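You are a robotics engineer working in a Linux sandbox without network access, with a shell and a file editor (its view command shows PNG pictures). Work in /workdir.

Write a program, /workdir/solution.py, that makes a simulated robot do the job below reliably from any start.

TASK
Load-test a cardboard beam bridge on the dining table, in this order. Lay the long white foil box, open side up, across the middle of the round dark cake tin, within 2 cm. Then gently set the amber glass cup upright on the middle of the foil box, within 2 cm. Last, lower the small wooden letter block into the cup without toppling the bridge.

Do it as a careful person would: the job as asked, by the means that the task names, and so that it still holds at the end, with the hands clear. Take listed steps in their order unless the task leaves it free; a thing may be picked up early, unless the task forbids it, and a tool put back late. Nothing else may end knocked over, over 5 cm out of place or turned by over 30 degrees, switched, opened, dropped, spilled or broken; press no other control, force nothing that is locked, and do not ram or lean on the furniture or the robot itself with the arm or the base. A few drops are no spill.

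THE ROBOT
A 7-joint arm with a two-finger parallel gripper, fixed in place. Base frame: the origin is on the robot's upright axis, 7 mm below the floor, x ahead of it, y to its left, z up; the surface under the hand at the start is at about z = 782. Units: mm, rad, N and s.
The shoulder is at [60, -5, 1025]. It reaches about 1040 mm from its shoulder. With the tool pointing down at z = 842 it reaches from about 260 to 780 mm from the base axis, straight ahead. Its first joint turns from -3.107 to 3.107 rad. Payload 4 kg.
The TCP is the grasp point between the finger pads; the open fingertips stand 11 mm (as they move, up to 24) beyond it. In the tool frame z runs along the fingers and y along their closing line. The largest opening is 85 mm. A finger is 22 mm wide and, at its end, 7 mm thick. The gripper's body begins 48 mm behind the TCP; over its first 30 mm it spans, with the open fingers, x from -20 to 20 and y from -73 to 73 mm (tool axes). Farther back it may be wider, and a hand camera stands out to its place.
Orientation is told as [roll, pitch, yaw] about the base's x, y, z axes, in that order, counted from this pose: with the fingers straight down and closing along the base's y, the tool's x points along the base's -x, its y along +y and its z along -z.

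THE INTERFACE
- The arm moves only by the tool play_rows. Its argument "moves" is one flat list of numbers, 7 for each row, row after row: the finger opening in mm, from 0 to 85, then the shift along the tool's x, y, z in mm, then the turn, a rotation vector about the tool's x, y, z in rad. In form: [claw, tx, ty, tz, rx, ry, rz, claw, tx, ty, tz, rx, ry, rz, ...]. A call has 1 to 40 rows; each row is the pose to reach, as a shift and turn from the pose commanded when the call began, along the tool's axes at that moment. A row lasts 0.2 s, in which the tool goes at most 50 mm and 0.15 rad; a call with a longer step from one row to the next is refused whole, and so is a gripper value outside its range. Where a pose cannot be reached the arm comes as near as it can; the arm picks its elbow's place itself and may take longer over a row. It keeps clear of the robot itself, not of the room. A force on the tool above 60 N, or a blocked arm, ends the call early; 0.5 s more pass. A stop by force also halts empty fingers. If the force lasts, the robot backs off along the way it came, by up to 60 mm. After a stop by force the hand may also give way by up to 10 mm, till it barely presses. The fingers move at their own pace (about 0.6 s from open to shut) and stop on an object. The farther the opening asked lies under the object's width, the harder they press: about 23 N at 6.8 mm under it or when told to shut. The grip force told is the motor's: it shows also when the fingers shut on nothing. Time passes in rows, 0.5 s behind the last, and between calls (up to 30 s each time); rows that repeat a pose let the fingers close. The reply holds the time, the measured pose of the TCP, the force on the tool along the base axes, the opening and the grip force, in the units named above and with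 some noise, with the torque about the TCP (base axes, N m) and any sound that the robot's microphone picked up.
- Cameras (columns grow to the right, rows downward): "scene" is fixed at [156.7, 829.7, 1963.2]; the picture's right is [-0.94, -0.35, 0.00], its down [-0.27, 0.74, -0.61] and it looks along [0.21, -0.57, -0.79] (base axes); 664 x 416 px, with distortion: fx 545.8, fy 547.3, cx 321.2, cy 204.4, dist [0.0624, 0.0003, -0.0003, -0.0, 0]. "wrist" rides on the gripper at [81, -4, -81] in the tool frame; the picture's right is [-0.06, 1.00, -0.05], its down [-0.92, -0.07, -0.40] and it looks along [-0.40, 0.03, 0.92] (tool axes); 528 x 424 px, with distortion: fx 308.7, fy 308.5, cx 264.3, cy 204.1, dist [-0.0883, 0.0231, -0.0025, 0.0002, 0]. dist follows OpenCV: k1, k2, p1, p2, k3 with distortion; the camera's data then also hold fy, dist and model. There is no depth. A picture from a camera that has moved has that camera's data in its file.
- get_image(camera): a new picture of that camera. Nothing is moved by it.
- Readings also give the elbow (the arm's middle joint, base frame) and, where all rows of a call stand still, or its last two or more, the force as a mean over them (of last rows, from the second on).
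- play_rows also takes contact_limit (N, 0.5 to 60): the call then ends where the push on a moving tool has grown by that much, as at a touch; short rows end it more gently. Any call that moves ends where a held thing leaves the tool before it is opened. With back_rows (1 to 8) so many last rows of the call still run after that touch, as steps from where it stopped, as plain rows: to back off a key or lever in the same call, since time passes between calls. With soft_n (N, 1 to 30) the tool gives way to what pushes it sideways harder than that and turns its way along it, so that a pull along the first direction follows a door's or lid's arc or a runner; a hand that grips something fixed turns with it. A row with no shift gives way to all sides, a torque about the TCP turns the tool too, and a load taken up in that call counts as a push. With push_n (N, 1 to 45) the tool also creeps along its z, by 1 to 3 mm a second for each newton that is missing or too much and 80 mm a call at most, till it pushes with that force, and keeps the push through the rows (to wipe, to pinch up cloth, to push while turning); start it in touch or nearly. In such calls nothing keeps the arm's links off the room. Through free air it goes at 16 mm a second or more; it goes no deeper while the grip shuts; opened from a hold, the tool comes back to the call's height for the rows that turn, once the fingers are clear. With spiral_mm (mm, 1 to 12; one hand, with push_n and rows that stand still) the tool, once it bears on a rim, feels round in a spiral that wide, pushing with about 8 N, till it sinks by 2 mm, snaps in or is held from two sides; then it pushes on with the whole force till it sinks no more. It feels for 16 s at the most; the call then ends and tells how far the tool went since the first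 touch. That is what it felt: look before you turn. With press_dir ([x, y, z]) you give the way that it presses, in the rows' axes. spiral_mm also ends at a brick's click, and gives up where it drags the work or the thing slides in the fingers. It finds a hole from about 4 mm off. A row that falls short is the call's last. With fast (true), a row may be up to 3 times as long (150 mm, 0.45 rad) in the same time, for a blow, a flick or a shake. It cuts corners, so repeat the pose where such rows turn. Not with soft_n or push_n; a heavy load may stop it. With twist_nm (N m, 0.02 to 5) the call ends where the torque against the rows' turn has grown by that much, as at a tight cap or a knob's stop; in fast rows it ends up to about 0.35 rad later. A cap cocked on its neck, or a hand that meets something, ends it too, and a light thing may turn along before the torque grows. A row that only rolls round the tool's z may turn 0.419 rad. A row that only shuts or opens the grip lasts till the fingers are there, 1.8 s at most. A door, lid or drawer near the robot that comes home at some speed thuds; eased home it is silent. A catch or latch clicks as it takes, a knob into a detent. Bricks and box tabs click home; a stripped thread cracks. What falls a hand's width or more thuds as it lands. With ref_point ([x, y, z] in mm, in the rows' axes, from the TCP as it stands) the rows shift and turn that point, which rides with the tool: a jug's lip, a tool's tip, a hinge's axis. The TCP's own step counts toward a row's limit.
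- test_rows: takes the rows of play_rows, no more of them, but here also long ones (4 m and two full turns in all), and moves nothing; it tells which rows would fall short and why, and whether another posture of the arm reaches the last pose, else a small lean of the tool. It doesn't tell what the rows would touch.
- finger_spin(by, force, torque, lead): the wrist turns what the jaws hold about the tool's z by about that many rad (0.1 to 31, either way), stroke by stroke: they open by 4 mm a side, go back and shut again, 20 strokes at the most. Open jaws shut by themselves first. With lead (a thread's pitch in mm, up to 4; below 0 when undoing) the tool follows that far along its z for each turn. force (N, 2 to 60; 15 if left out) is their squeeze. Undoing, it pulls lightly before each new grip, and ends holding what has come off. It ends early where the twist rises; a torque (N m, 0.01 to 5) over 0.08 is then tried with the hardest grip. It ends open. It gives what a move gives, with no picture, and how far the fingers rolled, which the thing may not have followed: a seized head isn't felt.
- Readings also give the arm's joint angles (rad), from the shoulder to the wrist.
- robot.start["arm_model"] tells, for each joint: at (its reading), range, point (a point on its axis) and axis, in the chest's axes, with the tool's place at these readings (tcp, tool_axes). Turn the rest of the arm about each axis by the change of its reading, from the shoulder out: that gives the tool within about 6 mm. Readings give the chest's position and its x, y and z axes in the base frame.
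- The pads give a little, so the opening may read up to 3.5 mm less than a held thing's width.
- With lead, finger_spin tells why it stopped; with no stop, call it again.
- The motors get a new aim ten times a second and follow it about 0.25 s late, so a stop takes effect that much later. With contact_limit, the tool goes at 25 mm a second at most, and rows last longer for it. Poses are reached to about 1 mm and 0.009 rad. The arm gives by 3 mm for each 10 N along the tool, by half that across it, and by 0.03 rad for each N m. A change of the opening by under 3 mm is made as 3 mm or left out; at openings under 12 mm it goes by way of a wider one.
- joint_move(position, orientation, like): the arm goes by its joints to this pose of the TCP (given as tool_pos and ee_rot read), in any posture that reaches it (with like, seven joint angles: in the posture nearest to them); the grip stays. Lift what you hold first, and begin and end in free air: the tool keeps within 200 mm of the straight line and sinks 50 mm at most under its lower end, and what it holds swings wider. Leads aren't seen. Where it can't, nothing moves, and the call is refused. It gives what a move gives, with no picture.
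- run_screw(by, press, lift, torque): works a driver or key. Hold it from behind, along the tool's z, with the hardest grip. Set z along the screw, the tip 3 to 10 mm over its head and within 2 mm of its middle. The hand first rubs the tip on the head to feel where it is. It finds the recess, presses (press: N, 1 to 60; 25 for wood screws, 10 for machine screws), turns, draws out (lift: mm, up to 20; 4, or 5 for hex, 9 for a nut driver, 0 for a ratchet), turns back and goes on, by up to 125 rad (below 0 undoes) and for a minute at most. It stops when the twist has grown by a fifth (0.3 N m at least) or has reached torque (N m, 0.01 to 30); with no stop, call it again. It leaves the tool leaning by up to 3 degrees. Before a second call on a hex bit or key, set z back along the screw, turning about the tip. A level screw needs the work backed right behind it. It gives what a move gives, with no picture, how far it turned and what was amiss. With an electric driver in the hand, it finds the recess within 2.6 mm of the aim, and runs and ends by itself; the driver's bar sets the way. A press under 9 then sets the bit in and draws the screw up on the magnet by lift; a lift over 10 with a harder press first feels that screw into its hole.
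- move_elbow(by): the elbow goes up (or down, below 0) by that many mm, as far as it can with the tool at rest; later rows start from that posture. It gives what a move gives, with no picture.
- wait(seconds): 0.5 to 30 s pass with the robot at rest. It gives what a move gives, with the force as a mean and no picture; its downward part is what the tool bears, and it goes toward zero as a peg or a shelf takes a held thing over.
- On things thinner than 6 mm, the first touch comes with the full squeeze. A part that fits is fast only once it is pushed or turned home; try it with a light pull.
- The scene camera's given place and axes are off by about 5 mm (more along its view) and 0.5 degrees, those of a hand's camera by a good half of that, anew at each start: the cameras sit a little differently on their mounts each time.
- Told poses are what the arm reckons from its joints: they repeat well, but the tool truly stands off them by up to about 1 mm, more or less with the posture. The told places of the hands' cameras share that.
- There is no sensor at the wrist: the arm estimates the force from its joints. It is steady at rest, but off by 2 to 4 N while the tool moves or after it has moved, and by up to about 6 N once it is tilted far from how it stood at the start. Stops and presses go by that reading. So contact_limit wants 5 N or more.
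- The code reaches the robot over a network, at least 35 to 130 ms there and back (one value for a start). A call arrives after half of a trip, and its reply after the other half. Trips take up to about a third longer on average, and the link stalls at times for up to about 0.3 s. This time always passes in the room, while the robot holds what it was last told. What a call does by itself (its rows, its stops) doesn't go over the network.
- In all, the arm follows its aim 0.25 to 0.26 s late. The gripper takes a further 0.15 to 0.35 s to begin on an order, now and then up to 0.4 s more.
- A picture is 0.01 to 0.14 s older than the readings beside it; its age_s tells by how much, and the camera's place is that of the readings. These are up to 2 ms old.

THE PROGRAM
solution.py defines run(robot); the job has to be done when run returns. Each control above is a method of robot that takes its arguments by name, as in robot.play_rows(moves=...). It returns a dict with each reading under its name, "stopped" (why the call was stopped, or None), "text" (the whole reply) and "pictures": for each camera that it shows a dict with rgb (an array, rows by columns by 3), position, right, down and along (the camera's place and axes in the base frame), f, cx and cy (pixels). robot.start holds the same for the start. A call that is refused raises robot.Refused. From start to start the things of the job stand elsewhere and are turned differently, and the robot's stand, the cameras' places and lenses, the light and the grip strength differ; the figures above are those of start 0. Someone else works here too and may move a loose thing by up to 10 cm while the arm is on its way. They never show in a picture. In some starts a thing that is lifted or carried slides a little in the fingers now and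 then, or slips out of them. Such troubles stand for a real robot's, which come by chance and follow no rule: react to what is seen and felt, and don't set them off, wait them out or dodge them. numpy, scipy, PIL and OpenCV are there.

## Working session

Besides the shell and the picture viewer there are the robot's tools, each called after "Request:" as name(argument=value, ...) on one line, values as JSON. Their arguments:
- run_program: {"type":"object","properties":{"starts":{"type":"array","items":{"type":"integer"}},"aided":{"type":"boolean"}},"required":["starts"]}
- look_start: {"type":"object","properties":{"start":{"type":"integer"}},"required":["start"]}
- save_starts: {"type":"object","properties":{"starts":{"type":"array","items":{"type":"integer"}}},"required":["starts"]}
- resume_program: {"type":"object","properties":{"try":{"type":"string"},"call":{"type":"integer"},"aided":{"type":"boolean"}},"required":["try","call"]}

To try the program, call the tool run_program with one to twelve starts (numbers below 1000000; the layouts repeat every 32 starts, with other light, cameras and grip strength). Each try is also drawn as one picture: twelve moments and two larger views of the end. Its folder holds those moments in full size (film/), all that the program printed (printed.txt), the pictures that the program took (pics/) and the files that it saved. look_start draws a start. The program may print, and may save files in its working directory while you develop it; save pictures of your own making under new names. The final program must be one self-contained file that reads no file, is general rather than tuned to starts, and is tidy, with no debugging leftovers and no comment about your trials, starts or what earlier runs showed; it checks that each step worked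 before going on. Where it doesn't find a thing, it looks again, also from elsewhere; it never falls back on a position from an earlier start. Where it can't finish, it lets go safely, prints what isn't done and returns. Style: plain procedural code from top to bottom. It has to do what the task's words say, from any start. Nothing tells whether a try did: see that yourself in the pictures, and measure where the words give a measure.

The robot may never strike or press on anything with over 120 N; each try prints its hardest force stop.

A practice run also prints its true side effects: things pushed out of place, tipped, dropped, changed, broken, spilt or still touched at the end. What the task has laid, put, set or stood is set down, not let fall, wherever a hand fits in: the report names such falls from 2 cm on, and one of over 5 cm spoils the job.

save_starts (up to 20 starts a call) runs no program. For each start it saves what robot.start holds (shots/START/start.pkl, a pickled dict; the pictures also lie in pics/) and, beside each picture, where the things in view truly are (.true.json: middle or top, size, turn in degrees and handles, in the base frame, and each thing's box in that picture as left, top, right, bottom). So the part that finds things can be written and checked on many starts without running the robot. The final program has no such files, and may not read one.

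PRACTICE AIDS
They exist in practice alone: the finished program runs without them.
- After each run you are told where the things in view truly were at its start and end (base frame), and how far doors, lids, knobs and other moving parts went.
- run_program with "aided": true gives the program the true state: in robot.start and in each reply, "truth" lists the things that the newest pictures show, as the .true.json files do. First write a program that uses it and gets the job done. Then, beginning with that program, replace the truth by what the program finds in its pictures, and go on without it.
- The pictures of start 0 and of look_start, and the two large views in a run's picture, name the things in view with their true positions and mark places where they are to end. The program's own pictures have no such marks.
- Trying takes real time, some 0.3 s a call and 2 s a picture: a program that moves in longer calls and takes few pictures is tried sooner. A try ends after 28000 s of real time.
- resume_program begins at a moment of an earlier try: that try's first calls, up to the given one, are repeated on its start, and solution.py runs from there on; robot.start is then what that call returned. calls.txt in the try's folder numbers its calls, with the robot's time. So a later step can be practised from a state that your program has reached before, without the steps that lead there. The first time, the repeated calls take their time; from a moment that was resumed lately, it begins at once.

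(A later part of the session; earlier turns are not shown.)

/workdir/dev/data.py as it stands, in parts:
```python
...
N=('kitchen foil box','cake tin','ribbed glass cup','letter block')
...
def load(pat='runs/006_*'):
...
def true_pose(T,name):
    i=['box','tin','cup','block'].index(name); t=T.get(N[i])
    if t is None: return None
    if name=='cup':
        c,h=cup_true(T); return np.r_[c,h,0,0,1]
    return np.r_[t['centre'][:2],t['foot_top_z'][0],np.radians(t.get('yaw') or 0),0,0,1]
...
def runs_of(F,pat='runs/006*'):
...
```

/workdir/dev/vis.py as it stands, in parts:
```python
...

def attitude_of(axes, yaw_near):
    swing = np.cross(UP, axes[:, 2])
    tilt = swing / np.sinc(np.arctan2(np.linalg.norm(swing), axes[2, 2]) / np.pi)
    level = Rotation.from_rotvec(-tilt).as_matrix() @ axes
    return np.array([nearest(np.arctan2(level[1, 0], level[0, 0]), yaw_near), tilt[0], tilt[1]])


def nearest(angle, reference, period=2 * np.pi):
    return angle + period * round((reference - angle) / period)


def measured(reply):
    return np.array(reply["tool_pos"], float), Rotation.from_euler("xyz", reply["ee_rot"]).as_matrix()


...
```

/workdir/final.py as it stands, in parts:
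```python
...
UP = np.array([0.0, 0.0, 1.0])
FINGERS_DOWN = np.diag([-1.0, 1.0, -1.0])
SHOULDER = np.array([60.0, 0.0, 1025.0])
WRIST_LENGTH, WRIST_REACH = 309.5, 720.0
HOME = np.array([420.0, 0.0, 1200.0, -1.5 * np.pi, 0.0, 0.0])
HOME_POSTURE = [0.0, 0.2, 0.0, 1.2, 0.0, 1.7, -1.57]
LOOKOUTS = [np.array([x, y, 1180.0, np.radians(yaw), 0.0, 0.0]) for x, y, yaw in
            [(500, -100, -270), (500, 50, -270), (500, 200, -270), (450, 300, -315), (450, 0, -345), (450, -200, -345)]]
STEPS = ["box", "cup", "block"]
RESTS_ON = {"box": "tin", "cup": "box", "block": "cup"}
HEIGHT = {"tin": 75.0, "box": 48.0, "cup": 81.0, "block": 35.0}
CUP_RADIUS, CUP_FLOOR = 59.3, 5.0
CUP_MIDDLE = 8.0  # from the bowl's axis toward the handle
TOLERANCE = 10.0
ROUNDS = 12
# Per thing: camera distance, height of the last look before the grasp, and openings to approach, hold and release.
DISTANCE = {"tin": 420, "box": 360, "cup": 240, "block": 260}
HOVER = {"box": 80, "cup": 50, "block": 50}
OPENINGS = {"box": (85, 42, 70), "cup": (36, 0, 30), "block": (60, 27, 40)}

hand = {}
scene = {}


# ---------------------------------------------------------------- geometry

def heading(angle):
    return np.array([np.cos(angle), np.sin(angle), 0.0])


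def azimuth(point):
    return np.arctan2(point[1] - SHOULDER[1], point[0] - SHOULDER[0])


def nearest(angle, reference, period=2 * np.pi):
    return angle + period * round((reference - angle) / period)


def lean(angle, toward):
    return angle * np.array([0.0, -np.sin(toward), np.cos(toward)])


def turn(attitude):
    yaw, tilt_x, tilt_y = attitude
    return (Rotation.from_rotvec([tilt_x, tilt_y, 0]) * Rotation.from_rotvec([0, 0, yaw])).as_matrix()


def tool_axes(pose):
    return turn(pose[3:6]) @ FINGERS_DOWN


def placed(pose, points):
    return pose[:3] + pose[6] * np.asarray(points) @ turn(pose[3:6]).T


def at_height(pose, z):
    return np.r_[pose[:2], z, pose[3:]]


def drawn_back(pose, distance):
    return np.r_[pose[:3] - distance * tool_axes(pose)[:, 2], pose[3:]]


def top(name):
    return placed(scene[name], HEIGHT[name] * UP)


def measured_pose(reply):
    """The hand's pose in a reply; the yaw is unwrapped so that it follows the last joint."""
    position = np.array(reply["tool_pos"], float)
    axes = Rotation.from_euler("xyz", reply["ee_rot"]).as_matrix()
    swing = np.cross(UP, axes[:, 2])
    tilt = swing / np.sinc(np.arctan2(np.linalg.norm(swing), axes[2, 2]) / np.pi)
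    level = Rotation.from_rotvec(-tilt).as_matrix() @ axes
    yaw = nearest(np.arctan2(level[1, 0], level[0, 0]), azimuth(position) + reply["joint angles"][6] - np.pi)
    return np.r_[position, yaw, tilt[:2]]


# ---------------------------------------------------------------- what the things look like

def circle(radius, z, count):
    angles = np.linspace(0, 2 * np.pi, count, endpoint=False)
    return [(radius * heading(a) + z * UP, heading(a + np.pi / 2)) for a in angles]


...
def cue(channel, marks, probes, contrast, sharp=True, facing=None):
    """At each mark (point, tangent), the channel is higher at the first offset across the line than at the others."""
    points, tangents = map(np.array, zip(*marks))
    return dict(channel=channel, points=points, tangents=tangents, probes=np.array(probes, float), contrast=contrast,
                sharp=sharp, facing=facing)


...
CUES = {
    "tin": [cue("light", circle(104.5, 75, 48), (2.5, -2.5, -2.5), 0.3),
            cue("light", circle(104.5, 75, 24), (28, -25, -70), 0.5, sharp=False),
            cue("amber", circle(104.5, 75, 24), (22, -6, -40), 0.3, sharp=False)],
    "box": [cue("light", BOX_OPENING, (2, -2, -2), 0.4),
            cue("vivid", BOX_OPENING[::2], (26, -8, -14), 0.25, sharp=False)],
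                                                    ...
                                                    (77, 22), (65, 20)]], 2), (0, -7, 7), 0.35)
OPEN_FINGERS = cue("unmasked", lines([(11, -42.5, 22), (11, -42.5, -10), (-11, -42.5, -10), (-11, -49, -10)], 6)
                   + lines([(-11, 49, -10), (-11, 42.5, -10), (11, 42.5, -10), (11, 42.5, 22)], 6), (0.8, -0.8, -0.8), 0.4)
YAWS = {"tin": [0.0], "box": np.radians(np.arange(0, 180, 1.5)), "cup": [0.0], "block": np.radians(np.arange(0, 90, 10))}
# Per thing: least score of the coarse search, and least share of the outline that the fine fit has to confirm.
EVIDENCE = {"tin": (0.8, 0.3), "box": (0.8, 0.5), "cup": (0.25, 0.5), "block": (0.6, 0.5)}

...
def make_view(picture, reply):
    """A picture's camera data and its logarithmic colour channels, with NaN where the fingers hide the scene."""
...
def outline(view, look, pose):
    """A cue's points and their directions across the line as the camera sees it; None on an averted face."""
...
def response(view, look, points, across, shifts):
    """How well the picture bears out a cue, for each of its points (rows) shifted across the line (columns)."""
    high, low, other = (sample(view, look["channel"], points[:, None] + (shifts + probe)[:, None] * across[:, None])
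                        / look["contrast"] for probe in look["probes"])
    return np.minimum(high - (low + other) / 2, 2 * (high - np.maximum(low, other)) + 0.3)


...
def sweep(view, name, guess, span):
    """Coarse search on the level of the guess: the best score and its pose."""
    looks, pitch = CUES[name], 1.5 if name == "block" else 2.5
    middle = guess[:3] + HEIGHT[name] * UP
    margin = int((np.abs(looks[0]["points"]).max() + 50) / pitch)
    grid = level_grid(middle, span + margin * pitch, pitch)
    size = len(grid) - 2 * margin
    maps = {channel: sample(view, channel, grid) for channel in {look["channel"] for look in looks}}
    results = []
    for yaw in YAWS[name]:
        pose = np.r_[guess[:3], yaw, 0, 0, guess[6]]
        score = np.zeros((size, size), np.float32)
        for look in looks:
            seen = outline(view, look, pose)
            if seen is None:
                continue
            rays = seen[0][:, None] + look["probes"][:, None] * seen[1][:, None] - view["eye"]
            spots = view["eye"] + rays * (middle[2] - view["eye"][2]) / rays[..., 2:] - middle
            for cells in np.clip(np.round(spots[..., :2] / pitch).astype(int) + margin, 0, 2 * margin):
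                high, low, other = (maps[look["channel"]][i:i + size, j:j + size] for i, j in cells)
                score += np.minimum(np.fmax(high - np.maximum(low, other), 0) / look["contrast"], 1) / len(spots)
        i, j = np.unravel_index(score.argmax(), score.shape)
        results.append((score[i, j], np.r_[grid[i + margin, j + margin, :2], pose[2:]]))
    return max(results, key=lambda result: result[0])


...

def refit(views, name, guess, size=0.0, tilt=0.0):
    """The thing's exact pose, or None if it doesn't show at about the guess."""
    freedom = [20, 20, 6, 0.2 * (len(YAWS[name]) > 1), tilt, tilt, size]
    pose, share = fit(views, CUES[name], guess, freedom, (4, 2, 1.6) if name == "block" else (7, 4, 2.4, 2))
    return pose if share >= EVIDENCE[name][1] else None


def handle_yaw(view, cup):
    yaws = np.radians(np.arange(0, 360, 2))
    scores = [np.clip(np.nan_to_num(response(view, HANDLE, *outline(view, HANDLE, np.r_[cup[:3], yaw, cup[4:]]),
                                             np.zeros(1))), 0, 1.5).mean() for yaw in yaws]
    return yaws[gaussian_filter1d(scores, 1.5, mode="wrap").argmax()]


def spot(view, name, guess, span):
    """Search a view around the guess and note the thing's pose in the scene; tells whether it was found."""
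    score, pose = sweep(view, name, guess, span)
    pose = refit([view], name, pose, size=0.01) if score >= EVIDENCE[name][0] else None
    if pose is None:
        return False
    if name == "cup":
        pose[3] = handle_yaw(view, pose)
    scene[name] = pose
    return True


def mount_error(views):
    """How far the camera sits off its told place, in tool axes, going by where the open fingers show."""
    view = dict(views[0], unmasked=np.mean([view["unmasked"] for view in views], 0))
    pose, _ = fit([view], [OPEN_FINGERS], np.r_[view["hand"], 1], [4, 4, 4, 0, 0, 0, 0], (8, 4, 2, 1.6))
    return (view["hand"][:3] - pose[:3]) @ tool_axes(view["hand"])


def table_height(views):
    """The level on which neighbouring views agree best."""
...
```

View /tmp/a.png

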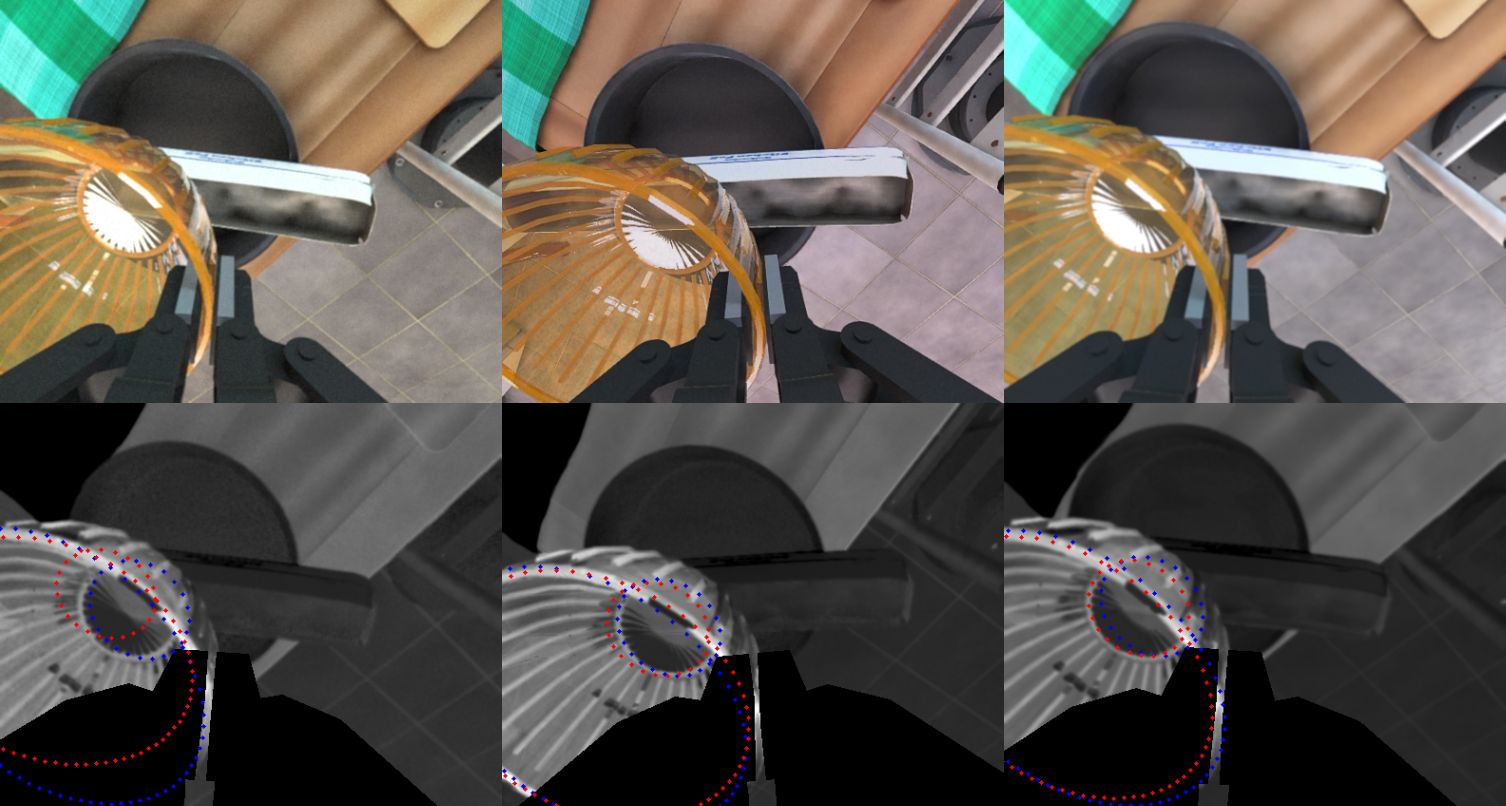

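```bash
cd /workdir && cat > dev/t11.py <<'EOF'
import sys,time; sys.path[:0]=['dev','.']
from data import *; import final as F; from final import *
np.set_printoptions(precision=2,suppress=True,linewidth=200)
RS=np.arange(25,34,.5); ZS=np.arange(0,13,1.); A={}
for run,es,by in runs_of(F):
    for tag in ('cuphi','cuplo','cupat','cupon'):
        e=by[tag]; v=e['v']; t=refit([v],'cup',true_pose(e['T'],'cup'))
        for pr in (2,3):
            S=np.zeros((len(RS),len(ZS)))
            for i,r in enumerate(RS):
                for j,z in enumerate(ZS):
                    L=cue('amber',circle(r,z,36),(0,-pr,pr),0.15)
                    S[i,j]=np.nanmean(np.clip(response(v,L,*outline(v,L,t),np.zeros(1)),-1,3))
            A.setdefault((tag,pr),[]).append(S)
for k in A:
    S=np.mean(A[k],0); i,j=np.unravel_index(S.argmax(),S.shape); print(k,RS[i],ZS[j],S.max().round(2),np.min([a.max() for a in A[k]]).round(2))
EOF
time python dev/t11.py
```

```text
('cuphi', 2) 31.0 0.0 0.22 0.16
('cuphi', 3) 30.5 0.0 0.65 0.48
('cuplo', 2) 30.5 4.0 0.3 0.16
('cuplo', 3) 30.5 4.0 0.81 0.63
('cupat', 2) 30.5 3.0 0.36 0.13
('cupat', 3) 30.5 3.0 0.72 0.35
('cupon', 2) 31.0 2.0 0.64 0.34
('cupon', 3) 31.0 1.0 1.3 0.87
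real	0m10.770s
user	0m10.596s
sys	0m0.330s
```

```bash
cd /workdir && cat > dev/t12.py <<'EOF'
import sys,time; sys.path[:0]=['dev','.']
from data import *; import final as F; from final import *
np.set_printoptions(precision=1,suppress=True,linewidth=200)
V={'a':(cue('amber',circle(30.5,3,48),(0,-3.5,3.5),0.15),(12,7,4,2.4,2)),'b':(cue('amber',circle(30.5,3,48),(0,-4,4),0.2),(12,10,7,4,2.4,2)),
'c':(cue('amber',circle(28,4,48),(2,-2,-2),0.25),(12,10,7,4,2.4,2)),'d':(cue('amber',circle(28,4,72),(2,-2,-7),0.25),(14,10,7,4,2.4,2))}
E={}
for run,es,by in runs_of(F):
    c0=true_pose(by['cupat']['T'],'cup'); h0=by['cupat']['v']['hand']
    for tag in ('cupheld','cupover','cupset'):
        e=by[tag]; v=e['v']; h=v['hand']; R=tool_axes(h)@tool_axes(h0).T
        g=np.r_[h[:3]+R@(c0[:3]-h0[:3]),c0[3]+h[3]-h0[3],0,0,1]
        for k in V:
            q,s=fit([v],CUES['cup']+[V[k][0]],g,[10,10,10,0,.1,.1,0],V[k][1])
            t=e['T'][N[2]]; q[3]=np.radians(t['yaw'])
            E.setdefault((k,tag),[]).append(np.r_[(placed(q,[18.6,0,41.2])-t['centre'])@turn([h[3],0,0]),np.degrees(np.linalg.norm(q[4:6]))-t['tilt'],s*10])
for k in sorted(E): print(k,np.mean(E[k],0),np.std(E[k],0),np.abs(E[k]).max(0),np.min(np.array(E[k])[:,-1]))
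EOF
time python dev/t12.py
```

```text
('a', 'cupheld') [-0.8 -0.4  0.   0.1  8.4] [0.8 1.1 2.  0.4 1.7] [ 2.6  2.8  6.1  0.7 10. ] 5.111111111111111
('a', 'cupover') [ 0.3 -0.3 -0.5  0.3  8.7] [1.2 1.3 1.9 0.4 1.5] [ 3.1  3.1  4.3  1.2 10. ] 6.481481481481483
('a', 'cupset') [ 0.1 -0.5 -0.6  0.4  8.7] [1.1 1.1 1.6 0.4 1.6] [ 2.4  3.1  4.1  1.2 10. ] 6.041666666666666
('b', 'cupheld') [-1.6  0.9  1.7  0.4  8.1] [2.7 4.5 6.1 1.  2.2] [10.4 15.3 20.9  3.3 10. ] 3.333333333333333
('b', 'cupover') [ 1.2 -1.5 -2.3  0.6  8.4] [3.7 4.7 7.3 0.9 1.9] [13.  16.7 25.8  3.3 10. ] 4.0
('b', 'cupset') [ 0.4 -0.9 -1.2  0.4  8.7] [1.7 2.3 3.2 0.5 1.6] [ 4.4  7.9 10.5  1.7 10. ] 6.018518518518519
('c', 'cupheld') [-1.9  1.   1.5  0.1  8.3] [1.3 2.  2.6 0.7 1.8] [ 4.8  6.3  6.7  1.8 10. ] 4.62962962962963
('c', 'cupover') [ 0.7 -1.  -1.9  0.3  8.4] [3.6 4.3 6.8 0.8 1.9] [12.  15.1 24.2  2.7 10. ] 4.0
('c', 'cupset') [ 0.5 -1.1 -2.1  0.4  8.4] [3.6 4.5 6.7 0.9 1.9] [11.8 15.7 24.2  3.3 10. ] 5.0
('d', 'cupheld') [-0.8 -0.7 -0.7  0.1  8.3] [0.9 1.  1.5 0.5 1.7] [ 2.1  3.1  4.4  1.1 10. ] 5.555555555555555
('d', 'cupover') [ 1.  -1.4 -2.4  0.4  8.1] [3.6 4.6 7.2 0.8 1.7] [12.5 16.6 25.9  2.9 10. ] 4.615384615384616
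('d', 'cupset') [ 1.  -1.7 -2.9  0.5  8.1] [3.6 5.  7.3 1.  2. ] [12.4 18.  26.6  3.6 10. ] 3.8461538461538463
real	0m5.034s
user	0m4.894s
sys	0m0.344s
```

```bash
cd /workdir && cat > dev/t12.py <<'EOF'
import sys,time; sys.path[:0]=['dev','.']
from data import *; import final as F; from final import *
np.set_printoptions(precision=1,suppress=True,linewidth=200)
A=cue('amber',circle(30.5,3,48),(0,-3.5,3.5),0.15)
V={'a':(A,(12,7,4,2.4,2),.3),'b':(cue('amber',circle(30.5,3,48),(0,-4,4),0.2),(12,10,7,4,2.4,2),.3),
'c':(A,(12,10,7,4,2.4,2),0),'d':(cue('amber',circle(28,4,72),(2,-2,-7),0.25),(14,10,7,4,2.4,2),.3),'e':(A,(14,10,7,4,2.4,2),.3)}
E={}
for run,es,by in runs_of(F):
    c0=true_pose(by['cupat']['T'],'cup'); h0=by['cupat']['v']['hand']
    for tag in ('cupheld','cupover','cupset'):
        e=by[tag]; v=e['v']; h=v['hand']
        pin=(h0[:3]-c0[:3])@turn(c0[3:6])
        g=np.r_[h[:3],c0[3]+h[3]-h0[3],0,0,1]
        for k in V:
            L=[dict(l,points=l['points']-pin) for l in CUES['cup']+[V[k][0]]]
            q,s=fit([v],L,g,[V[k][2],V[k][2],8,0.03,.1,.1,0],V[k][1]); dz=q[2]-g[2]; dy=np.degrees(q[3]-g[3])
            q[:3]=placed(q,-pin)
            t=e['T'][N[2]]; q[3]=np.radians(t['yaw'])
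            E.setdefault((k,tag),[]).append(np.r_[(placed(q,[18.6,0,41.2])-t['centre'])@turn([h[3],0,0]),np.degrees(np.linalg.norm(q[4:6]))-t['tilt'],dz,dy,s*10])
for k in sorted(E): print(k,np.mean(E[k],0),np.std(E[k],0),np.abs(E[k]).max(0),np.min(np.array(E[k])[:,-1]))
EOF
time python dev/t12.py
```

```text
('a', 'cupheld') [-0.8 -0.   0.3  0.3  0.  -0.7  8.2] [0.6 0.5 1.  0.4 0.8 1.5 1.5] [ 1.9  0.8  1.9  0.8  1.4  3.1 10. ] 5.555555555555555
('a', 'cupover') [-0.2  0.4  0.4  0.4 -1.9 -0.2  8.7] [0.7 0.4 0.7 0.4 2.3 1.8 1.2] [ 1.5  1.   1.7  0.9  5.9  3.2 10. ] 6.956521739130435
('a', 'cupset') [-0.3  0.3  0.2  0.5 -2.2 -0.1  8.6] [0.9 0.4 0.6 0.5 2.3 1.9 1.4] [ 2.4  0.9  1.2  2.   5.7  3.3 10. ] 6.086956521739131
('b', 'cupheld') [-0.8 -0.   0.3  0.3 -0.  -0.7  8.3] [0.6 0.4 0.9 0.4 0.7 1.5 1.5] [ 1.9  0.8  1.8  0.9  1.3  3.1 10. ] 5.555555555555555
('b', 'cupover') [-0.2  0.4  0.4  0.4 -1.9 -0.2  8.6] [0.7 0.4 0.7 0.4 2.4 1.8 1.4] [ 1.5  1.   1.5  0.9  6.4  3.2 10. ] 6.444444444444445
('b', 'cupset') [-0.3  0.3  0.2  0.5 -2.2 -0.1  8.6] [0.9 0.5 0.7 0.4 2.3 1.9 1.4] [ 2.6  1.1  1.2  1.7  6.4  3.6 10. ] 6.222222222222222
('c', 'cupheld') [-1.   0.3  0.7  0.4  0.3 -0.7  8.3] [0.6 0.3 0.9 0.4 0.7 1.5 1.5] [ 2.   0.9  2.   0.9  1.5  3.1 10. ] 5.555555555555555
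('c', 'cupover') [-0.2  0.5  0.6  0.5 -1.8 -0.3  8.6] [0.7 0.5 0.7 0.3 2.3 1.9 1.3] [ 1.8  1.5  1.7  0.9  5.9  3.8 10. ] 6.8181818181818175
('c', 'cupset') [-0.4  0.5  0.4  0.6 -2.1 -0.2  8.5] [1.  0.7 0.6 0.5 2.2 2.  1.4] [ 2.9  1.8  1.5  2.   5.7  4.  10. ] 6.086956521739131
('d', 'cupheld') [-1.3  0.3  0.5  0.3  0.4 -0.9  8.2] [0.6 0.3 0.9 0.5 0.9 1.4 1.5] [ 2.3  0.7  1.6  1.2  1.8  3.2 10. ] 5.555555555555555
('d', 'cupover') [-0.5  0.4  0.   0.6 -2.3 -0.7  8.3] [1.4 0.3 0.8 0.8 2.4 2.8 1.5] [ 4.4  1.   1.9  2.7  7.7  7.3 10. ] 5.972222222222222
('d', 'cupset') [-0.5  0.4  0.1  0.4 -2.2 -0.2  8.4] [1.  0.6 0.9 0.5 2.5 2.  1.5] [ 2.8  1.4  2.3  1.5  7.8  3.8 10. ] 5.833333333333334
('e', 'cupheld') [-0.8 -0.   0.3  0.3  0.  -0.7  8.3] [0.6 0.5 1.  0.4 0.8 1.5 1.5] [ 1.9  0.8  1.9  0.8  1.5  3.1 10. ] 5.555555555555555
('e', 'cupover') [-0.2  0.4  0.4  0.4 -1.9 -0.2  8.7] [0.7 0.4 0.7 0.4 2.4 1.8 1.3] [ 1.5  1.   1.7  0.9  6.1  3.2 10. ] 6.739130434782608
('e', 'cupset') [-0.3  0.3  0.3  0.5 -2.1 -0.1  8.6] [0.9 0.4 0.6 0.4 2.3 1.8 1.4] [ 2.4  0.9  1.2  1.8  5.6  3.4 10. ] 6.086956521739131
real	0m6.083s
user	0m5.996s
sys	0m0.288s
```

```bash
cd /workdir && python - <<'EOF'
import pickle
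r=pickle.load(open('shots/0/start.pkl','rb'))
print([j['range'] for j in r['arm_model']['joints']] if 'joints' in r['arm_model'] else r['arm_model'])
EOF
grep -h "^cupdown" runs/006_*/printed.txt | cut -c1-220 | head -12; grep -h -E "^(boxset|cupset|overtin|cupover)" runs/006_start{3,5}/printed.txt | cut -c1-150
```

```text
{'at': [0.04782, 0.22148, 0.53651, 1.37776, -0.11222, 1.57341, -2.66285], 'range': [[-3.05433, 3.05433], [-2.19911, 2.19911], [-3.05433, 3.05433], [0.03491, 2.53073], [-3.05433, 3.05433], [-2.04204, 2.04204], [-3.05433, 3.05433]], 'point': [[60.0, 0.0, -128.4], [60.3, -5.4, 0.0], [106.7, -9.5, 205.2], [155.8, -1.7, 409.8], [343.8, -91.9, 409.5], [438.0, -140.4, 409.7], [437.9, -140.3, 242.2]], 'axis': [[0.0, 0.0, 1.0], [-0.0478, 0.9989, 0.0], [-0.2194, -0.0105, -0.9756], [0.457, 0.8823, -0.1123], [-0.888, 0.4598, -0.0019], [0.4598, 0.888, -0.0003], [0.0008, -0.0001, 1.0]], 'slides': [False, False, False, False, False, False, False], 'tcp': [437.8, -140.3, 100.2], 'tool_axes': [[-1.0, -0.001, 0.0008], [-0.001, 1.0, 0.0001], [-0.0008, 0.0001, -1.0]]}
cupdown reach 640 61.3 [665.4, -115.5, 848.3] [-0.155, 0.002, -0.394] F [-0.3, -0.9, 0.9] M [0.3, 0.0, 0.22] g 36.5 0.0 J [0.248, 1.059, 0.927, 1.056, -0.637, 1.333, -3.025] None
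cupdown reach 608 60.3 [637.5, 1.4, 862.3] [-0.148, -0.002, -0.257] F [-0.3, -1.0, 0.2] M [0.0, -0.07, 0.07] g 36.4 0.3 J [0.506, 0.972, 0.948, 1.234, -0.618, 1.276, -3.026] None
cupdown reach 630 65.4 [656.9, 50.6, 847.8] [-0.152, 0.006, -0.262] F [0.7, 0.8, 1.5] M [-0.03, 0.03, 0.08] g 36.0 0.2 J [0.607, 1.14, 1.196, 1.117, -0.866, 1.442, -3.028] None
cupdown reach 611 56.8 [632.6, -108.4, 851.4] [-0.152, 0.0, -0.407] F [1.3, -0.9, -1.5] M [0.2, 0.32, 0.13] g 35.5 0.0 J [0.304, 0.986, 0.918, 1.225, -0.607, 1.251, -3.002] None
cupdown reach 667 62.9 [698.1, -11.0, 854.0] [-0.152, 0.0, -0.3] F [0.8, 0.0, -0.2] M [0.17, 0.11, -0.05] g 36.5 0.1 J [0.438, 1.216, 1.283, 0.911, -0.967, 1.553, -3.023] None
cupdown reach 595 60.7 [622.2, -49.1, 850.7] [-0.15, -0.007, -0.368] F [0.9, 1.0, 1.9] M [-0.33, 0.12, -0.06] g 36.5 0.0 J [0.468, 0.993, 1.025, 1.311, -0.689, 1.253, -2.986] None
cupdown reach 661 56.1 [694.2, -41.0, 853.2] [-0.15, 0.005, -0.313] F [-1.1, 1.2, 1.5] M [-0.13, -0.18, 0.12] g 35.5 0.1 J [0.374, 1.162, 1.138, 0.925, -0.838, 1.487, -3.025] None
cupdown reach 615 74.0 [644.3, -75.0, 849.4] [-0.152, 0.0, -0.365] F [-0.1, 0.8, 1.2] M [-0.15, -0.16, 0.14] g 36.4 0.0 J [0.347, 1.0, 0.908, 1.192, -0.606, 1.265, -3.032] None
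cupdown reach 604 54.6 [626.0, -106.3, 855.2] [-0.156, 0.002, -0.42] F [-1.1, -1.0, 0.5] M [0.12, -0.25, -0.07] g 36.5 0.0 J [0.326, 0.984, 0.956, 1.248, -0.628, 1.262, -2.997] None
cupdown reach 686 57.4 [718.6, 84.6, 850.0] [-0.087, 0.0, -0.175] F [-0.4, -1.3, 0.2] M [0.11, -0.06, 0.19] g 36.5 0.1 J [0.517, 1.384, 1.693, 0.777, -1.438, 1.78, -3.021] None
cupdown reach 668 55.6 [689.1, -117.2, 853.7] [-0.147, 0.0, -0.42] F [0.8, -0.2, -0.3] M [-0.01, 0.24, 0.01] g 35.5 0.0 J [0.246, 1.164, 1.131, 0.911, -0.838, 1.487, -3.019] None
cupdown reach 655 64.8 [684.5, 27.6, 847.4] [-0.155, 0.005, -0.291] F [1.4, -1.3, 2.7] M [0.31, 0.02, 0.01] g 35.6 0.0 J [0.538, 1.253, 1.381, 0.974, -1.047, 1.585, -3.019] None
overtin reach 681 39.1 [576.6, 398.0, 913.7] [-0.002, 0.0, -2.482] F [1.8, 1.1, -5.7] M [0.08, 0.23, -0.11] g 47.1 21.3 J [0.518, 0.983, -0.422, 0.764
overtin reach 677 40.6 [575.4, 398.2, 899.3] [0.0, -0.002, -2.482] F [2.0, 0.4, -5.6] M [0.27, 0.22, -0.05] g 47.1 21.0 J [0.517, 0.99, -0.419, 0.798,
boxset reach 670 43.8 [576.0, 398.2, 885.1] [-0.002, 0.0, -2.482] F [1.8, 0.6, -5.1] M [0.05, 0.29, 0.0] g 47.1 21.2 J [0.513, 1.0, -0.415, 0.822, 0.3
cupover reach 611 74.8 [525.5, 358.7, 1001.2] [-0.149, 0.006, 2.229] F [2.1, -0.3, -2.7] M [0.23, 0.36, 0.09] g 6.1 43.5 J [1.237, 0.866, 1.344, 1.222
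cupover reach 605 75.8 [526.2, 358.6, 988.9] [-0.152, 0.003, 2.229] F [2.0, -0.1, -2.8] M [0.11, 0.37, 0.18] g 6.1 43.5 J [1.243, 0.873, 1.333, 1.253,
cupset reach 594 81.2 [525.3, 358.3, 969.3] [-0.154, 0.001, 2.229] F [2.2, 0.4, 1.2] M [0.02, 0.36, 0.01] g 6.1 43.2 J [1.25, 0.888, 1.318, 1.299, -0.
overtin reach 615 51.1 [540.6, 331.4, 909.3] [-0.002, -0.002, -2.541] F [0.0, 0.9, -1.7] M [-0.07, -0.16, 0.0] g 45.6 33.2 J [0.403, 0.803, -0.414, 1.
overtin reach 611 52.0 [540.6, 331.6, 896.8] [-0.002, -0.002, -2.541] F [-0.1, 0.9, -0.6] M [-0.07, -0.07, 0.06] g 45.6 33.4 J [0.405, 0.815, -0.408, 
boxset reach 604 55.5 [541.3, 331.7, 881.0] [0.0, 0.001, -2.543] F [0.7, 0.2, -0.9] M [0.21, -0.25, 0.06] g 45.6 34.1 J [0.394, 0.834, -0.428, 1.201, 
cupover reach 550 86.9 [486.6, 295.5, 998.0] [-0.147, 0.002, 2.169] F [-0.7, 0.9, -3.4] M [-0.27, -0.02, -0.02] g 5.6 92.5 J [0.894, 0.447, 0.442, 1.4
cupover reach 544 87.9 [486.4, 295.0, 985.4] [-0.147, 0.002, 2.168] F [-0.8, 0.4, -2.7] M [-0.19, 0.1, 0.18] g 5.6 92.1 J [0.892, 0.457, 0.436, 1.511,
cupset reach 532 92.7 [486.9, 295.6, 969.6] [-0.154, -0.005, 2.168] F [-0.3, 1.0, -0.7] M [-0.12, -0.05, -0.01] g 5.6 92.6 J [0.883, 0.469, 0.428, 1.5
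```

```bash
cd /workdir && python - <<'EOF'
s=open('final.py').read()
a=s.index('def measured_pose'); b=s.index('# ---------------------------------------------------------------- what the things')
s=s[:a]+'''def attitude_of(axes, yaw_near):
    swing = np.cross(UP, axes[:, 2])
    tilt = swing / np.sinc(np.arctan2(np.linalg.norm(swing), axes[2, 2]) / np.pi)
    level = Rotation.from_rotvec(-tilt).as_matrix() @ axes
    return np.r_[nearest(np.arctan2(level[1, 0], level[0, 0]), yaw_near), tilt[:2]]


def measured_pose(reply):
    """The hand's pose in a reply; the yaw is unwrapped so that it follows the last joint."""
    yaw_near = azimuth(reply["tool_pos"]) + reply["joint angles"][6] - np.pi
    return np.r_[reply["tool_pos"], attitude_of(Rotation.from_euler("xyz", reply["ee_rot"]).as_matrix(), yaw_near)]


'''+s[b:]
s=s.replace('''OPEN_FINGERS = cue(''','''CUP_FOOT = cue("amber", circle(30.5, 3, 48), (0, -3.5, 3.5), 0.15)
OPEN_FINGERS = cue(''')
s=s.replace('''EVIDENCE = {"tin": (0.8, 0.3), "box": (0.8, 0.5), "cup": (0.25, 0.5), "block": (0.6, 0.5)}''','''LEAST_SCORE = {"tin": 1.0, "box": 1.2, "cup": 0.2, "block": 0.9}
LEAST_SHARE = {"tin": 0.4, "box": 0.45, "cup": 0.6, "block": 0.6}''')
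a=s.index('def refit'); b=s.index('def handle_yaw')
s=s[:a]+'''def refit(views, name, guess, size=0.0, strictness=1.0):
    """The thing's exact pose, or None if it doesn't show at about the guess."""
    freedom = [20, 20, 6, 0.2 * (len(YAWS[name]) > 1), 0, 0, size]
    pose, share = fit(views, CUES[name], guess, freedom, (4, 2, 1.6) if name == "block" else (7, 4, 2.4, 2))
    return pose if share >= strictness * LEAST_SHARE[name] else None


def unmoved(view, name, leeway):
    pose = refit([view], name, scene[name], strictness=0.7 if name == "box" else 1.0)
    return pose is not None and np.linalg.norm((pose - scene[name])[:2]) < leeway


'''+s[b:]
a=s.index('def spot'); b=s.index('def mount_error')
s=s[:a]+'''def spot(view, name, guess, span, strictness=1.0):
    """Search a view around the guess and note the thing's pose in the scene; tells whether it was found."""
    score, pose = sweep(view, name, guess, span)
    pose = refit([view], name, pose, size=0.01) if score >= strictness * LEAST_SCORE[name] else None
    if pose is None:
        return False
    if name == "cup":
        pose[3] = handle_yaw(view, pose)
    if name == "tin":
        pose[3] = azimuth(pose)
    scene[name] = pose
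    return True


def cup_in_hand(view):
    """The held cup's pose: it may have slid down in the pinch and swung about it."""
    cup, grasp = scene["cup"], hand["grasp"]
    pinch = (grasp[:3] - cup[:3]) @ turn(cup[3:6]) / cup[6]
    looks = [dict(look, points=look["points"] - pinch) for look in CUES["cup"] + [CUP_FOOT]]
    guess = np.r_[view["hand"][:3], cup[3] + view["hand"][3] - grasp[3], 0, 0, cup[6]]
    pose, share = fit([view], looks, guess, [0.3, 0.3, 8, 0.03, 0.1, 0.1, 0], (14, 10, 7, 4, 2.4, 2))
    if share < 0.35:
        raise Setback("the cup hangs askew in the fingers")
    return np.r_[placed(pose, -pinch), pose[3:]]


'''+s[b:]
s=s.replace('''hand = {}
scene = {}
''','''hand = {}
scene = {}


class Setback(Exception):
    """A step went wrong in a way that a fresh look and another attempt can mend."""
''')
s=s.replace('"block": 260}','"block": 230}')
s=s.replace('pose = np.r_[guess[:3], yaw, 0, 0, guess[6]]','pose = np.r_[guess[:3], yaw, 0, 0, 1]')
s+='''

# ---------------------------------------------------------------- moving

def within_reach(pose):
    return np.linalg.norm(drawn_back(pose, WRIST_LENGTH)[:3] - SHOULDER) <= WRIST_REACH


def reachable(pose):
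    """The pose with the hand leaning toward the robot as far as the arm's length demands."""
    leaning = (np.r_[pose[:3], pose[3:] - lean(angle, azimuth(pose))] for angle in np.arange(0, 0.9, 0.01))
    return next(filter(within_reach, leaning), pose)


def take_reading(reply):
    hand.update(reply=reply, pose=measured_pose(reply))
    name = hand["holds"]
    if name and (reply["finger_gap"] < hand["grip"] + 1 or reply["gripper_force"] < 3):
        hand["holds"] = None
        raise Setback(f"the {name} is not between the fingers")


def move(robot, goals, step=40.0, touch=None):
    """Go through the goals on straight lines, `step` mm a row. Tells whether a push of `touch` N ended the move."""
    path = [hand["pose"]]
    for goal in goals:
        start, span = path[-1], reachable(goal) - path[-1]
        count = int(max(np.linalg.norm(span[:3]) / step, np.linalg.norm(span[3:]) / 0.12)) + 1
        path += [start + span * (k + 1) / count for k in range(count)]
    for first in range(1, len(path), 40):
        axes, rows = tool_axes(hand["pose"]), []
        for pose in path[first:first + 40]:
            rows += [hand["grip"], *(pose[:3] - hand["pose"][:3]) @ axes,
                     *Rotation.from_matrix(axes.T @ tool_axes(pose)).as_rotvec()]
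        reply = robot.play_rows(moves=[float(value) for value in rows], **({"contact_limit": touch} if touch else {}))
        take_reading(reply)
        stop = reply["stopped"] or ""
        if "left the tool" in stop:
            raise Setback(stop)
        if stop and touch:
            return True
        if stop:
            raise RuntimeError(stop)
        if np.linalg.norm((hand["pose"] - pose)[:3]) > 10:
            raise Setback("the arm fell short of its goal")
    return False


def travel(robot, goal):
    """Take the empty hand to the goal, passing over the height of the loaded bridge."""
    cruise = max(hand["pose"][2], goal[2], scene["table"] + 250)
    if hand["pose"][2] < cruise - 10:
        move(robot, [at_height(hand["pose"], cruise)])
    hand["grip"] = 85
    move(robot, [at_height(goal, cruise), goal])


def set_grip(robot, opening):
    hand["grip"] = opening
    take_reading(robot.play_rows(moves=[opening, 0, 0, 0, 0, 0, 0] * 4))


def take_picture(robot):
    return robot.get_image(camera="wrist")["pictures"]["wrist"]


def take_view(robot):
    return make_view(take_picture(robot), hand["reply"])


# ---------------------------------------------------------------- finding things

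def working_yaw(name, pose):
    """Of the hand's yaws that suit a thing, the one that suits the last joint's range."""
    across, around, period = {"tin": (0, -245, 180), "box": (0, -245, 180), "cup": (90, -300, 180),
                              "block": (0, -280, 90)}[name]
    relative = nearest(np.degrees(pose[3] - azimuth(pose)) + across, around, period)
    return azimuth(pose) + np.radians(max(relative, -352))


def viewpoint(name, pose):
    """The hand's pose from which the camera has the thing in the open part of its picture."""
    for angle in np.arange(0, 0.9, 0.02):
        attitude = np.r_[working_yaw(name, pose), 0, 0] - lean(angle, azimuth(pose))
        sight = turn(attitude) @ FINGERS_DOWN @ (hand["camera"] + DISTANCE[name] * hand["gaze"])
        goal = np.r_[placed(pose, HEIGHT[name] * UP) - sight, attitude]
        if within_reach(goal):
            break
    return goal


def seat(name):
    """The upright pose in which a thing belongs on the one below it."""
    below = scene[RESTS_ON[name]]
    foot = placed(below, CUP_FLOOR * UP) if name == "block" else top(RESTS_ON[name])
    return np.r_[foot, below[3], 0, 0, 1]


def off_seat(name):
    """How far a thing's middle lies from its seat; infinite if it is on another level."""
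    offset = placed(scene[name], [CUP_MIDDLE * (name == "cup"), 0, 0]) - seat(name)[:3]
    return np.linalg.norm(offset[:2]) if abs(offset[2]) < 20 else np.inf


def look_closely(robot, name, pose):
    """Centre the camera on a thing that lies on the table near the pose, or on its seat: the view, or None."""
    for _ in range(4):
        goal = viewpoint(name, pose)
        travel(robot, goal)
        view = take_view(robot)
        if pose[2] > scene["table"] + 40:
            found = spot(view, name, pose, 60, strictness=0.5)
        else:
            found = spot(view, name, at_height(pose, scene["table"]), 160)
        if not found:
            return None
        pose = scene[name]
        change = viewpoint(name, pose) - goal
        if np.linalg.norm(change[:3]) < 35 and abs(change[3]) < 0.3:
            break
    return view


def likeliest(views, name):
    """Where overviews suggest that a thing lies on the table, or None."""
    score, pose = max((sweep(view, name, at_height(view["hand"], scene["table"]), 400) for view in views),
                      key=lambda result: result[0])
    return pose if score >= LEAST_SCORE[name] else None


def locate(robot, name):
    """Find a thing where it was last seen, else from one lookout after the other; gives a close view of it."""
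    for lookout in [None] + LOOKOUTS:
        pose = scene.get(name)
        if lookout is not None:
            travel(robot, lookout)
            pose = likeliest([take_view(robot)], name)
        view = None if pose is None else look_closely(robot, name, pose)
        if view is not None:
            return view
    raise RuntimeError(f"the {name} is nowhere to be seen")


# ---------------------------------------------------------------- the job

def survey(robot):
    """Take up the working posture, then learn the camera's seating, the table's height and where the things are."""
    camera, start = robot.start["pictures"]["wrist"], hand["pose"]
    hand["camera"] = (camera["position"] - start[:3]) @ tool_axes(start)
    hand["gaze"] = (camera["along"] - 0.1 * np.array(camera["down"])) @ tool_axes(start)
    move(robot, [at_height(start, HOME[2]), np.r_[HOME[:3], start[3], 0, 0]])
    take_reading(robot.joint_move(position=HOME[:3].tolist(), orientation=[0, 0, nearest(HOME[3], 0)], like=HOME_POSTURE))
    shots = []
    for lookout in LOOKOUTS[:3]:
        move(robot, [lookout])
        shots.append((take_picture(robot), hand["reply"]))
    hand["mount_error"] = mount_error([make_view(*shot) for shot in shots])
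    views = [make_view(*shot) for shot in shots]
    scene["table"] = table_height(views)
    for name in HEIGHT:
        scene[name] = likeliest(views, name)


def next_step(robot, undone):
    """Check the bridge from the bottom up. Leaves the open steps in `undone` and gives a view of the first one's thing."""
    overview = locate(robot, "tin")
    undone[:] = STEPS
    for name in STEPS:
        if not spot(overview, name, seat(name), 60, strictness=0.5) or off_seat(name) > TOLERANCE:
            view = locate(robot, name)
            if off_seat(name) > TOLERANCE:
                if name == "box" and spot(view, "cup", seat("cup"), 60):
                    raise RuntimeError("the box has shifted under the cup")
                return view
        undone.remove(name)
    return None


def grasp_pose(name):
    """The box is held across its middle, the cup by its rim opposite the handle, the block by its top third."""
    pose = scene[name]
    attitude = np.r_[working_yaw(name, pose), 0, 0]
    if name == "cup":
        side = nearest(attitude[0] + np.pi / 2, pose[3] + np.pi, np.pi)
        rim = top(name) + (CUP_RADIUS - 0.5) * pose[6] * heading(side)
        return drawn_back(np.r_[rim, attitude + lean(0.1, side)], -6)
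    return np.r_[top(name) + (9.5 if name == "block" else -17) * UP, attitude]


def pick(robot, name, first_view):
    opening, grip, _ = OPENINGS[name]
    hand["grip"] = opening
    move(robot, [drawn_back(grasp_pose(name), HOVER[name])], step=30)
    view = take_view(robot)
    pose = refit([first_view, view], name, scene[name], size=0.02) if unmoved(view, name, 8) else None
    if pose is None:
        raise Setback(f"the {name} has moved")
    scene[name] = pose
    if move(robot, [grasp_pose(name)], step=5, touch=8):
        raise Setback(f"the fingers met something on the way to the {name}")
    if not unmoved(take_view(robot), name, 4):
        raise Setback(f"the {name} has moved")
    set_grip(robot, grip)
    if not grip + 1 < hand["reply"]["finger_gap"] < grip + 12:
        set_grip(robot, opening)
        raise Setback(f"the fingers didn't close on the {name} properly")
    hand.update(holds=name, grasp=hand["pose"])


def seating_pose(name, thing, holding):
    """The hand's pose that puts a thing on its seat, given one pose of the thing and of the hand holding it."""
    goal = seat(name)
    period = np.pi / 2 if name == "block" else np.pi
    goal[3] = nearest(goal[3], thing[3] + working_yaw(name, goal) - holding[3], period)
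    foot = placed(goal, [-CUP_MIDDLE * (name == "cup"), 0, 0])
    rotation = turn(goal[3:6]) @ turn(thing[3:6]).T
    attitude = attitude_of(rotation @ turn(holding[3:]), holding[3] + goal[3] - thing[3])
    return np.r_[foot + rotation @ (holding[:3] - thing[:3]), attitude]


def lower(robot, goal, beyond):
    """Ease the held thing down to the goal and at most so far beyond; tells whether it touched down."""
    if move(robot, [at_height(goal, goal[2] + 20)], step=5, touch=8):
        return True
    return move(robot, [at_height(goal, goal[2] - beyond)], step=1.1, touch=5)


def release(robot):
    name, hand["holds"] = hand["holds"], None
    set_grip(robot, OPENINGS[name][2])
    move(robot, [drawn_back(hand["pose"], 60)], step=10)


def place(robot, name):
    below, thing, holding = RESTS_ON[name], scene[name], hand["grasp"]
    clearance = 25 + (HEIGHT["cup"] - CUP_FLOOR) * (name == "block")
    for _ in range(3):
        goal = seating_pose(name, thing, holding)
        move(robot, [at_height(hand["pose"], goal[2] + clearance), at_height(goal, goal[2] + clearance)], step=15)
        view = take_view(robot)
        if unmoved(view, below, 8):
            break
        if not spot(view, below, scene[below], 130, strictness=0.5):
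            raise Setback(f"the {below} has moved")
    else:
        raise Setback(f"the {below} keeps moving")
    if name == "cup":
        goal = seating_pose(name, cup_in_hand(view), hand["pose"])
    # Any deeper into the cup, the gripper's linkage would wedge in the rim.
    touched = lower(robot, goal, 0 if name == "block" else 10)
    if hand["pose"][2] > goal[2] + 19 or not (touched or name == "block"):
        raise Setback(f"the {name} didn't come to rest on its seat")
    scene[name] = seat(name)
    release(robot)


def back_off(robot):
    """Put a held thing back where it was taken from, and draw the hand clear."""
    clear = at_height(hand["pose"], hand["pose"][2] + 60)
    move(robot, [clear], step=15)
    if hand["holds"]:
        grasp = hand["grasp"]
        cruise = max(clear[2], scene["table"] + 275 * (hand["holds"] == "block"))
        move(robot, [at_height(clear, cruise), at_height(grasp, cruise), at_height(grasp, grasp[2] + 90)], step=15)
        lower(robot, grasp, 10)
        release(robot)


def recover(robot):
    try:
        back_off(robot)
    except (Setback, RuntimeError, robot.Refused) as trouble:
        print(f"While backing off: {trouble}.")


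def run(robot):
    scene.clear()
    hand.update(holds=None, grip=85, mount_error=np.zeros(3))
    take_reading(robot.start)
    undone = list(STEPS)
    try:
        survey(robot)
        for _ in range(ROUNDS):
            try:
                view = next_step(robot, undone)
                if not undone:
                    break
                pick(robot, undone[0], view)
                place(robot, undone[0])
            except Setback as setback:
                print(f"Setback: {setback}.")
                recover(robot)
    except (Setback, RuntimeError, robot.Refused) as trouble:
        print(f"Stopping: {trouble}.")
        recover(robot)
    if undone:
        print("Not done: placing the " + ", the ".join(undone) + ".")
    else:
        print("Done. Off the middle: " + ", ".join(f"{name} {off_seat(name):.0f} mm" for name in STEPS) + ".")
'''
open('final.py','w').write(s)
EOF
cat > dev/probe.py <<'EOF'


# ======== development probe ========
import pickle as _pickle, traceback as _tb
np.set_printoptions(precision=2, suppress=True, linewidth=220)
_LOG = []
_NAMES = dict(box='kitchen foil box', tin='cake tin', cup='ribbed glass cup', block='letter block')
_T = {}
class _Proxy:
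    def __init__(self, robot):
        self._r = robot; self.start = robot.start; self.Refused = robot.Refused
        _LOG.append(('start', {}, robot.start))
    def __getattr__(self, n):
        def call(**k):
            r = getattr(self._r, n)(**k)
            _LOG.append((n, k, r))
            for x in r.get('truth') or []: _T[x['name']] = x
            if 'tool_pos' in r:
                print(f'#{len(_LOG)-1}', n[:4], r['time_s'], r['tool_pos'], r['ee_rot'], 'F', r['ft_force'], 'g', r['finger_gap'], r['gripper_force'], 'j7', r['joint angles'][6], (r['stopped'] or '')[:40], *[l for l in r['text'].split('\n') if l.startswith('heard')])
            else: print(f'#{len(_LOG)-1}', 'picture', *[f"{k}:{_T[v]['centre']} {_T[v].get('yaw')} {_T[v].get('tilt')}" for k, v in _NAMES.items() if v in [x['name'] for x in r.get('truth') or []]])
            return r
        return call
_sweep, _fit, _run, _lower, _pick = sweep, fit, run, lower, pick
def sweep(view, name, guess, span):
    s, p = _sweep(view, name, guess, span); print(f'    sweep {name} span {span} score {s:.2f}', p[:4]); return s, p
def fit(views, looks, guess, freedom, *a):
    p, s = _fit(views, looks, guess, freedom, *a)
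    print('    fit', ([k for k in CUES if CUES[k] is looks] + ['other'])[0], len(views), f'share {s:.2f}', p, 'shift', (p - guess)[:3]); return p, s
def lower(robot, goal, *a):
    n = hand['holds']; t = _lower(robot, goal, *a); print('    LOWER', n, t, (hand['pose'] - goal)[:3]); return t
def pick(robot, name, *a):
    print('    PICK', name); return _pick(robot, name, *a)
def run(robot):
    try: _run(_Proxy(robot))
    except Exception: print('CRASH', _tb.format_exc())
    if not getattr(robot, 'is_replay', False) is True:
        _pickle.dump(_LOG, open('log.pkl', 'wb'))
        print('.\n' + ' ' * 2600)
EOF
sed -i "s/if not getattr(robot, 'is_replay', False) is True:/if 'REPLAY' not in globals():/" dev/probe.py
cat > dev/build.sh <<'EOF'
cd /workdir && cat final.py dev/probe.py > solution.py && python -c "import solution"
EOF
sh dev/build.sh; df -h /workdir | tail -1; du -sh runs
```

```text
/dev/vda        252G  2.0G   80G   3% /
574M	runs
```

Request:
run_program(starts=[12,13,14,27], aided=true)

```text
start 12: the program ran to its end; ended at 140 s after 65 calls; force stops 0; side effects: none; picture: runs/007_start12/film.png
truly, at the start (base frame, mm): kitchen foil box middle [554.0, -26.0, 803.0], turned -100.0 degrees; cake tin middle [571.0, 352.0, 811.0], turned -17.0 degrees; ribbed glass cup middle [677.0, -122.0, 820.0], turned -108.0 degrees; letter block middle [673.0, 83.0, 796.0], turned 52.0 degrees
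truly, at the end (base frame, mm): kitchen foil box middle [571.0, 357.0, 872.0], turned 35.0 degrees; cake tin middle [571.0, 352.0, 811.0], turned -17.0 degrees; ribbed glass cup middle [578.0, 364.0, 937.0], turned 37.0 degrees; letter block middle [563.0, 353.0, 919.0], turned 128.0 degrees
truly, parts that move: left table leaf slides from 0 (shut) to 250 (open) mm: 0 at the start, 0 to 0 on the way, 0 at the end

start 13: the program ran to its end; ended at 141 s after 66 calls; force stops 0; side effects: none; picture: runs/007_start13/film.png
truly, at the start (base frame, mm): kitchen foil box middle [552.0, 20.0, 798.0], turned -101.0 degrees; cake tin middle [589.0, 414.0, 806.0], turned 162.0 degrees; ribbed glass cup middle [686.0, -70.0, 815.0], turned -108.0 degrees; letter block middle [678.0, 132.0, 791.0], turned 47.0 degrees; wooden place mat middle [631.0, 43.0, 771.0], turned -90.0 degrees
truly, at the end (base frame, mm): kitchen foil box middle [589.0, 418.0, 868.0], turned 38.0 degrees; cake tin middle [589.0, 414.0, 806.0], turned 162.0 degrees; ribbed glass cup middle [594.0, 425.0, 933.0], turned 38.0 degrees; letter block middle [579.0, 416.0, 914.0], turned 38.0 degrees
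truly, parts that move: left table leaf slides from 0 (shut) to 250 (open) mm: 0 at the start, 0 to 0 on the way, 0 at the end

start 14: the program ran to its end; ended at 649 s after 230 calls; force stops 0; side effects: none; picture: runs/007_start14/film.png
truly, at the start (base frame, mm): kitchen foil box middle [544.0, 74.0, 801.0], turned -101.0 degrees; cake tin middle [527.0, 439.0, 809.0], turned 180.0 degrees; ribbed glass cup middle [687.0, -17.0, 818.0], turned -102.0 degrees; letter block middle [660.0, 184.0, 795.0], turned 120.0 degrees; wooden place mat middle [620.0, 90.0, 775.0], turned -84.0 degrees
truly, at the end (base frame, mm): kitchen foil box middle [528.0, 441.0, 871.0], turned 43.0 degrees; cake tin middle [527.0, 439.0, 809.0], turned 180.0 degrees; ribbed glass cup middle [693.0, -29.0, 818.0], turned -95.0 degrees; letter block middle [660.0, 184.0, 795.0], turned 120.0 degrees; wooden place mat middle [620.0, 90.0, 775.0], turned -84.0 degrees; patterned vase middle [948.0, 145.0, 893.0], turned -64.0 degrees; table runner middle [912.0, 157.0, 769.0], its own corners [[697.0, 567.0, 712.0], [777.0, -286.0, 726.0], [1124.0, -249.0, 718.0], [1045.0, 600.0, 720.0]], 91% lying open; preserve jar middle [562.0, -241.0, 832.0], turned -33.0 degrees; dried grass bouquet middle [934.0, 143.0, 1149.0], turned -84.0 degrees

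start 27: the program ran to its end; ended at 133 s after 109 calls; force stops 0; side effects: none; picture: runs/007_start27/film.png
truly, at the start (base frame, mm): kitchen foil box middle [538.0, -31.0, 795.0], turned 5.0 degrees; cake tin middle [630.0, 328.0, 804.0], turned 94.0 degrees; ribbed glass cup middle [669.0, -146.0, 812.0], turned -113.0 degrees; letter block middle [677.0, 49.0, 789.0], turned -171.0 degrees; gas cylinder middle [546.0, -362.0, 934.0], turned -48.0 degrees; wooden place mat middle [619.0, -35.0, 769.0], turned -95.0 degrees
truly, at the end (base frame, mm): kitchen foil box middle [620.0, 313.0, 865.0], turned 30.0 degrees; cake tin middle [631.0, 328.0, 804.0], turned 94.0 degrees; ribbed glass cup middle [669.0, -146.0, 812.0], turned -113.0 degrees; letter block middle [677.0, 49.0, 789.0], turned -171.0 degrees; wooden place mat middle [619.0, -35.0, 769.0], turned -95.0 degrees
```

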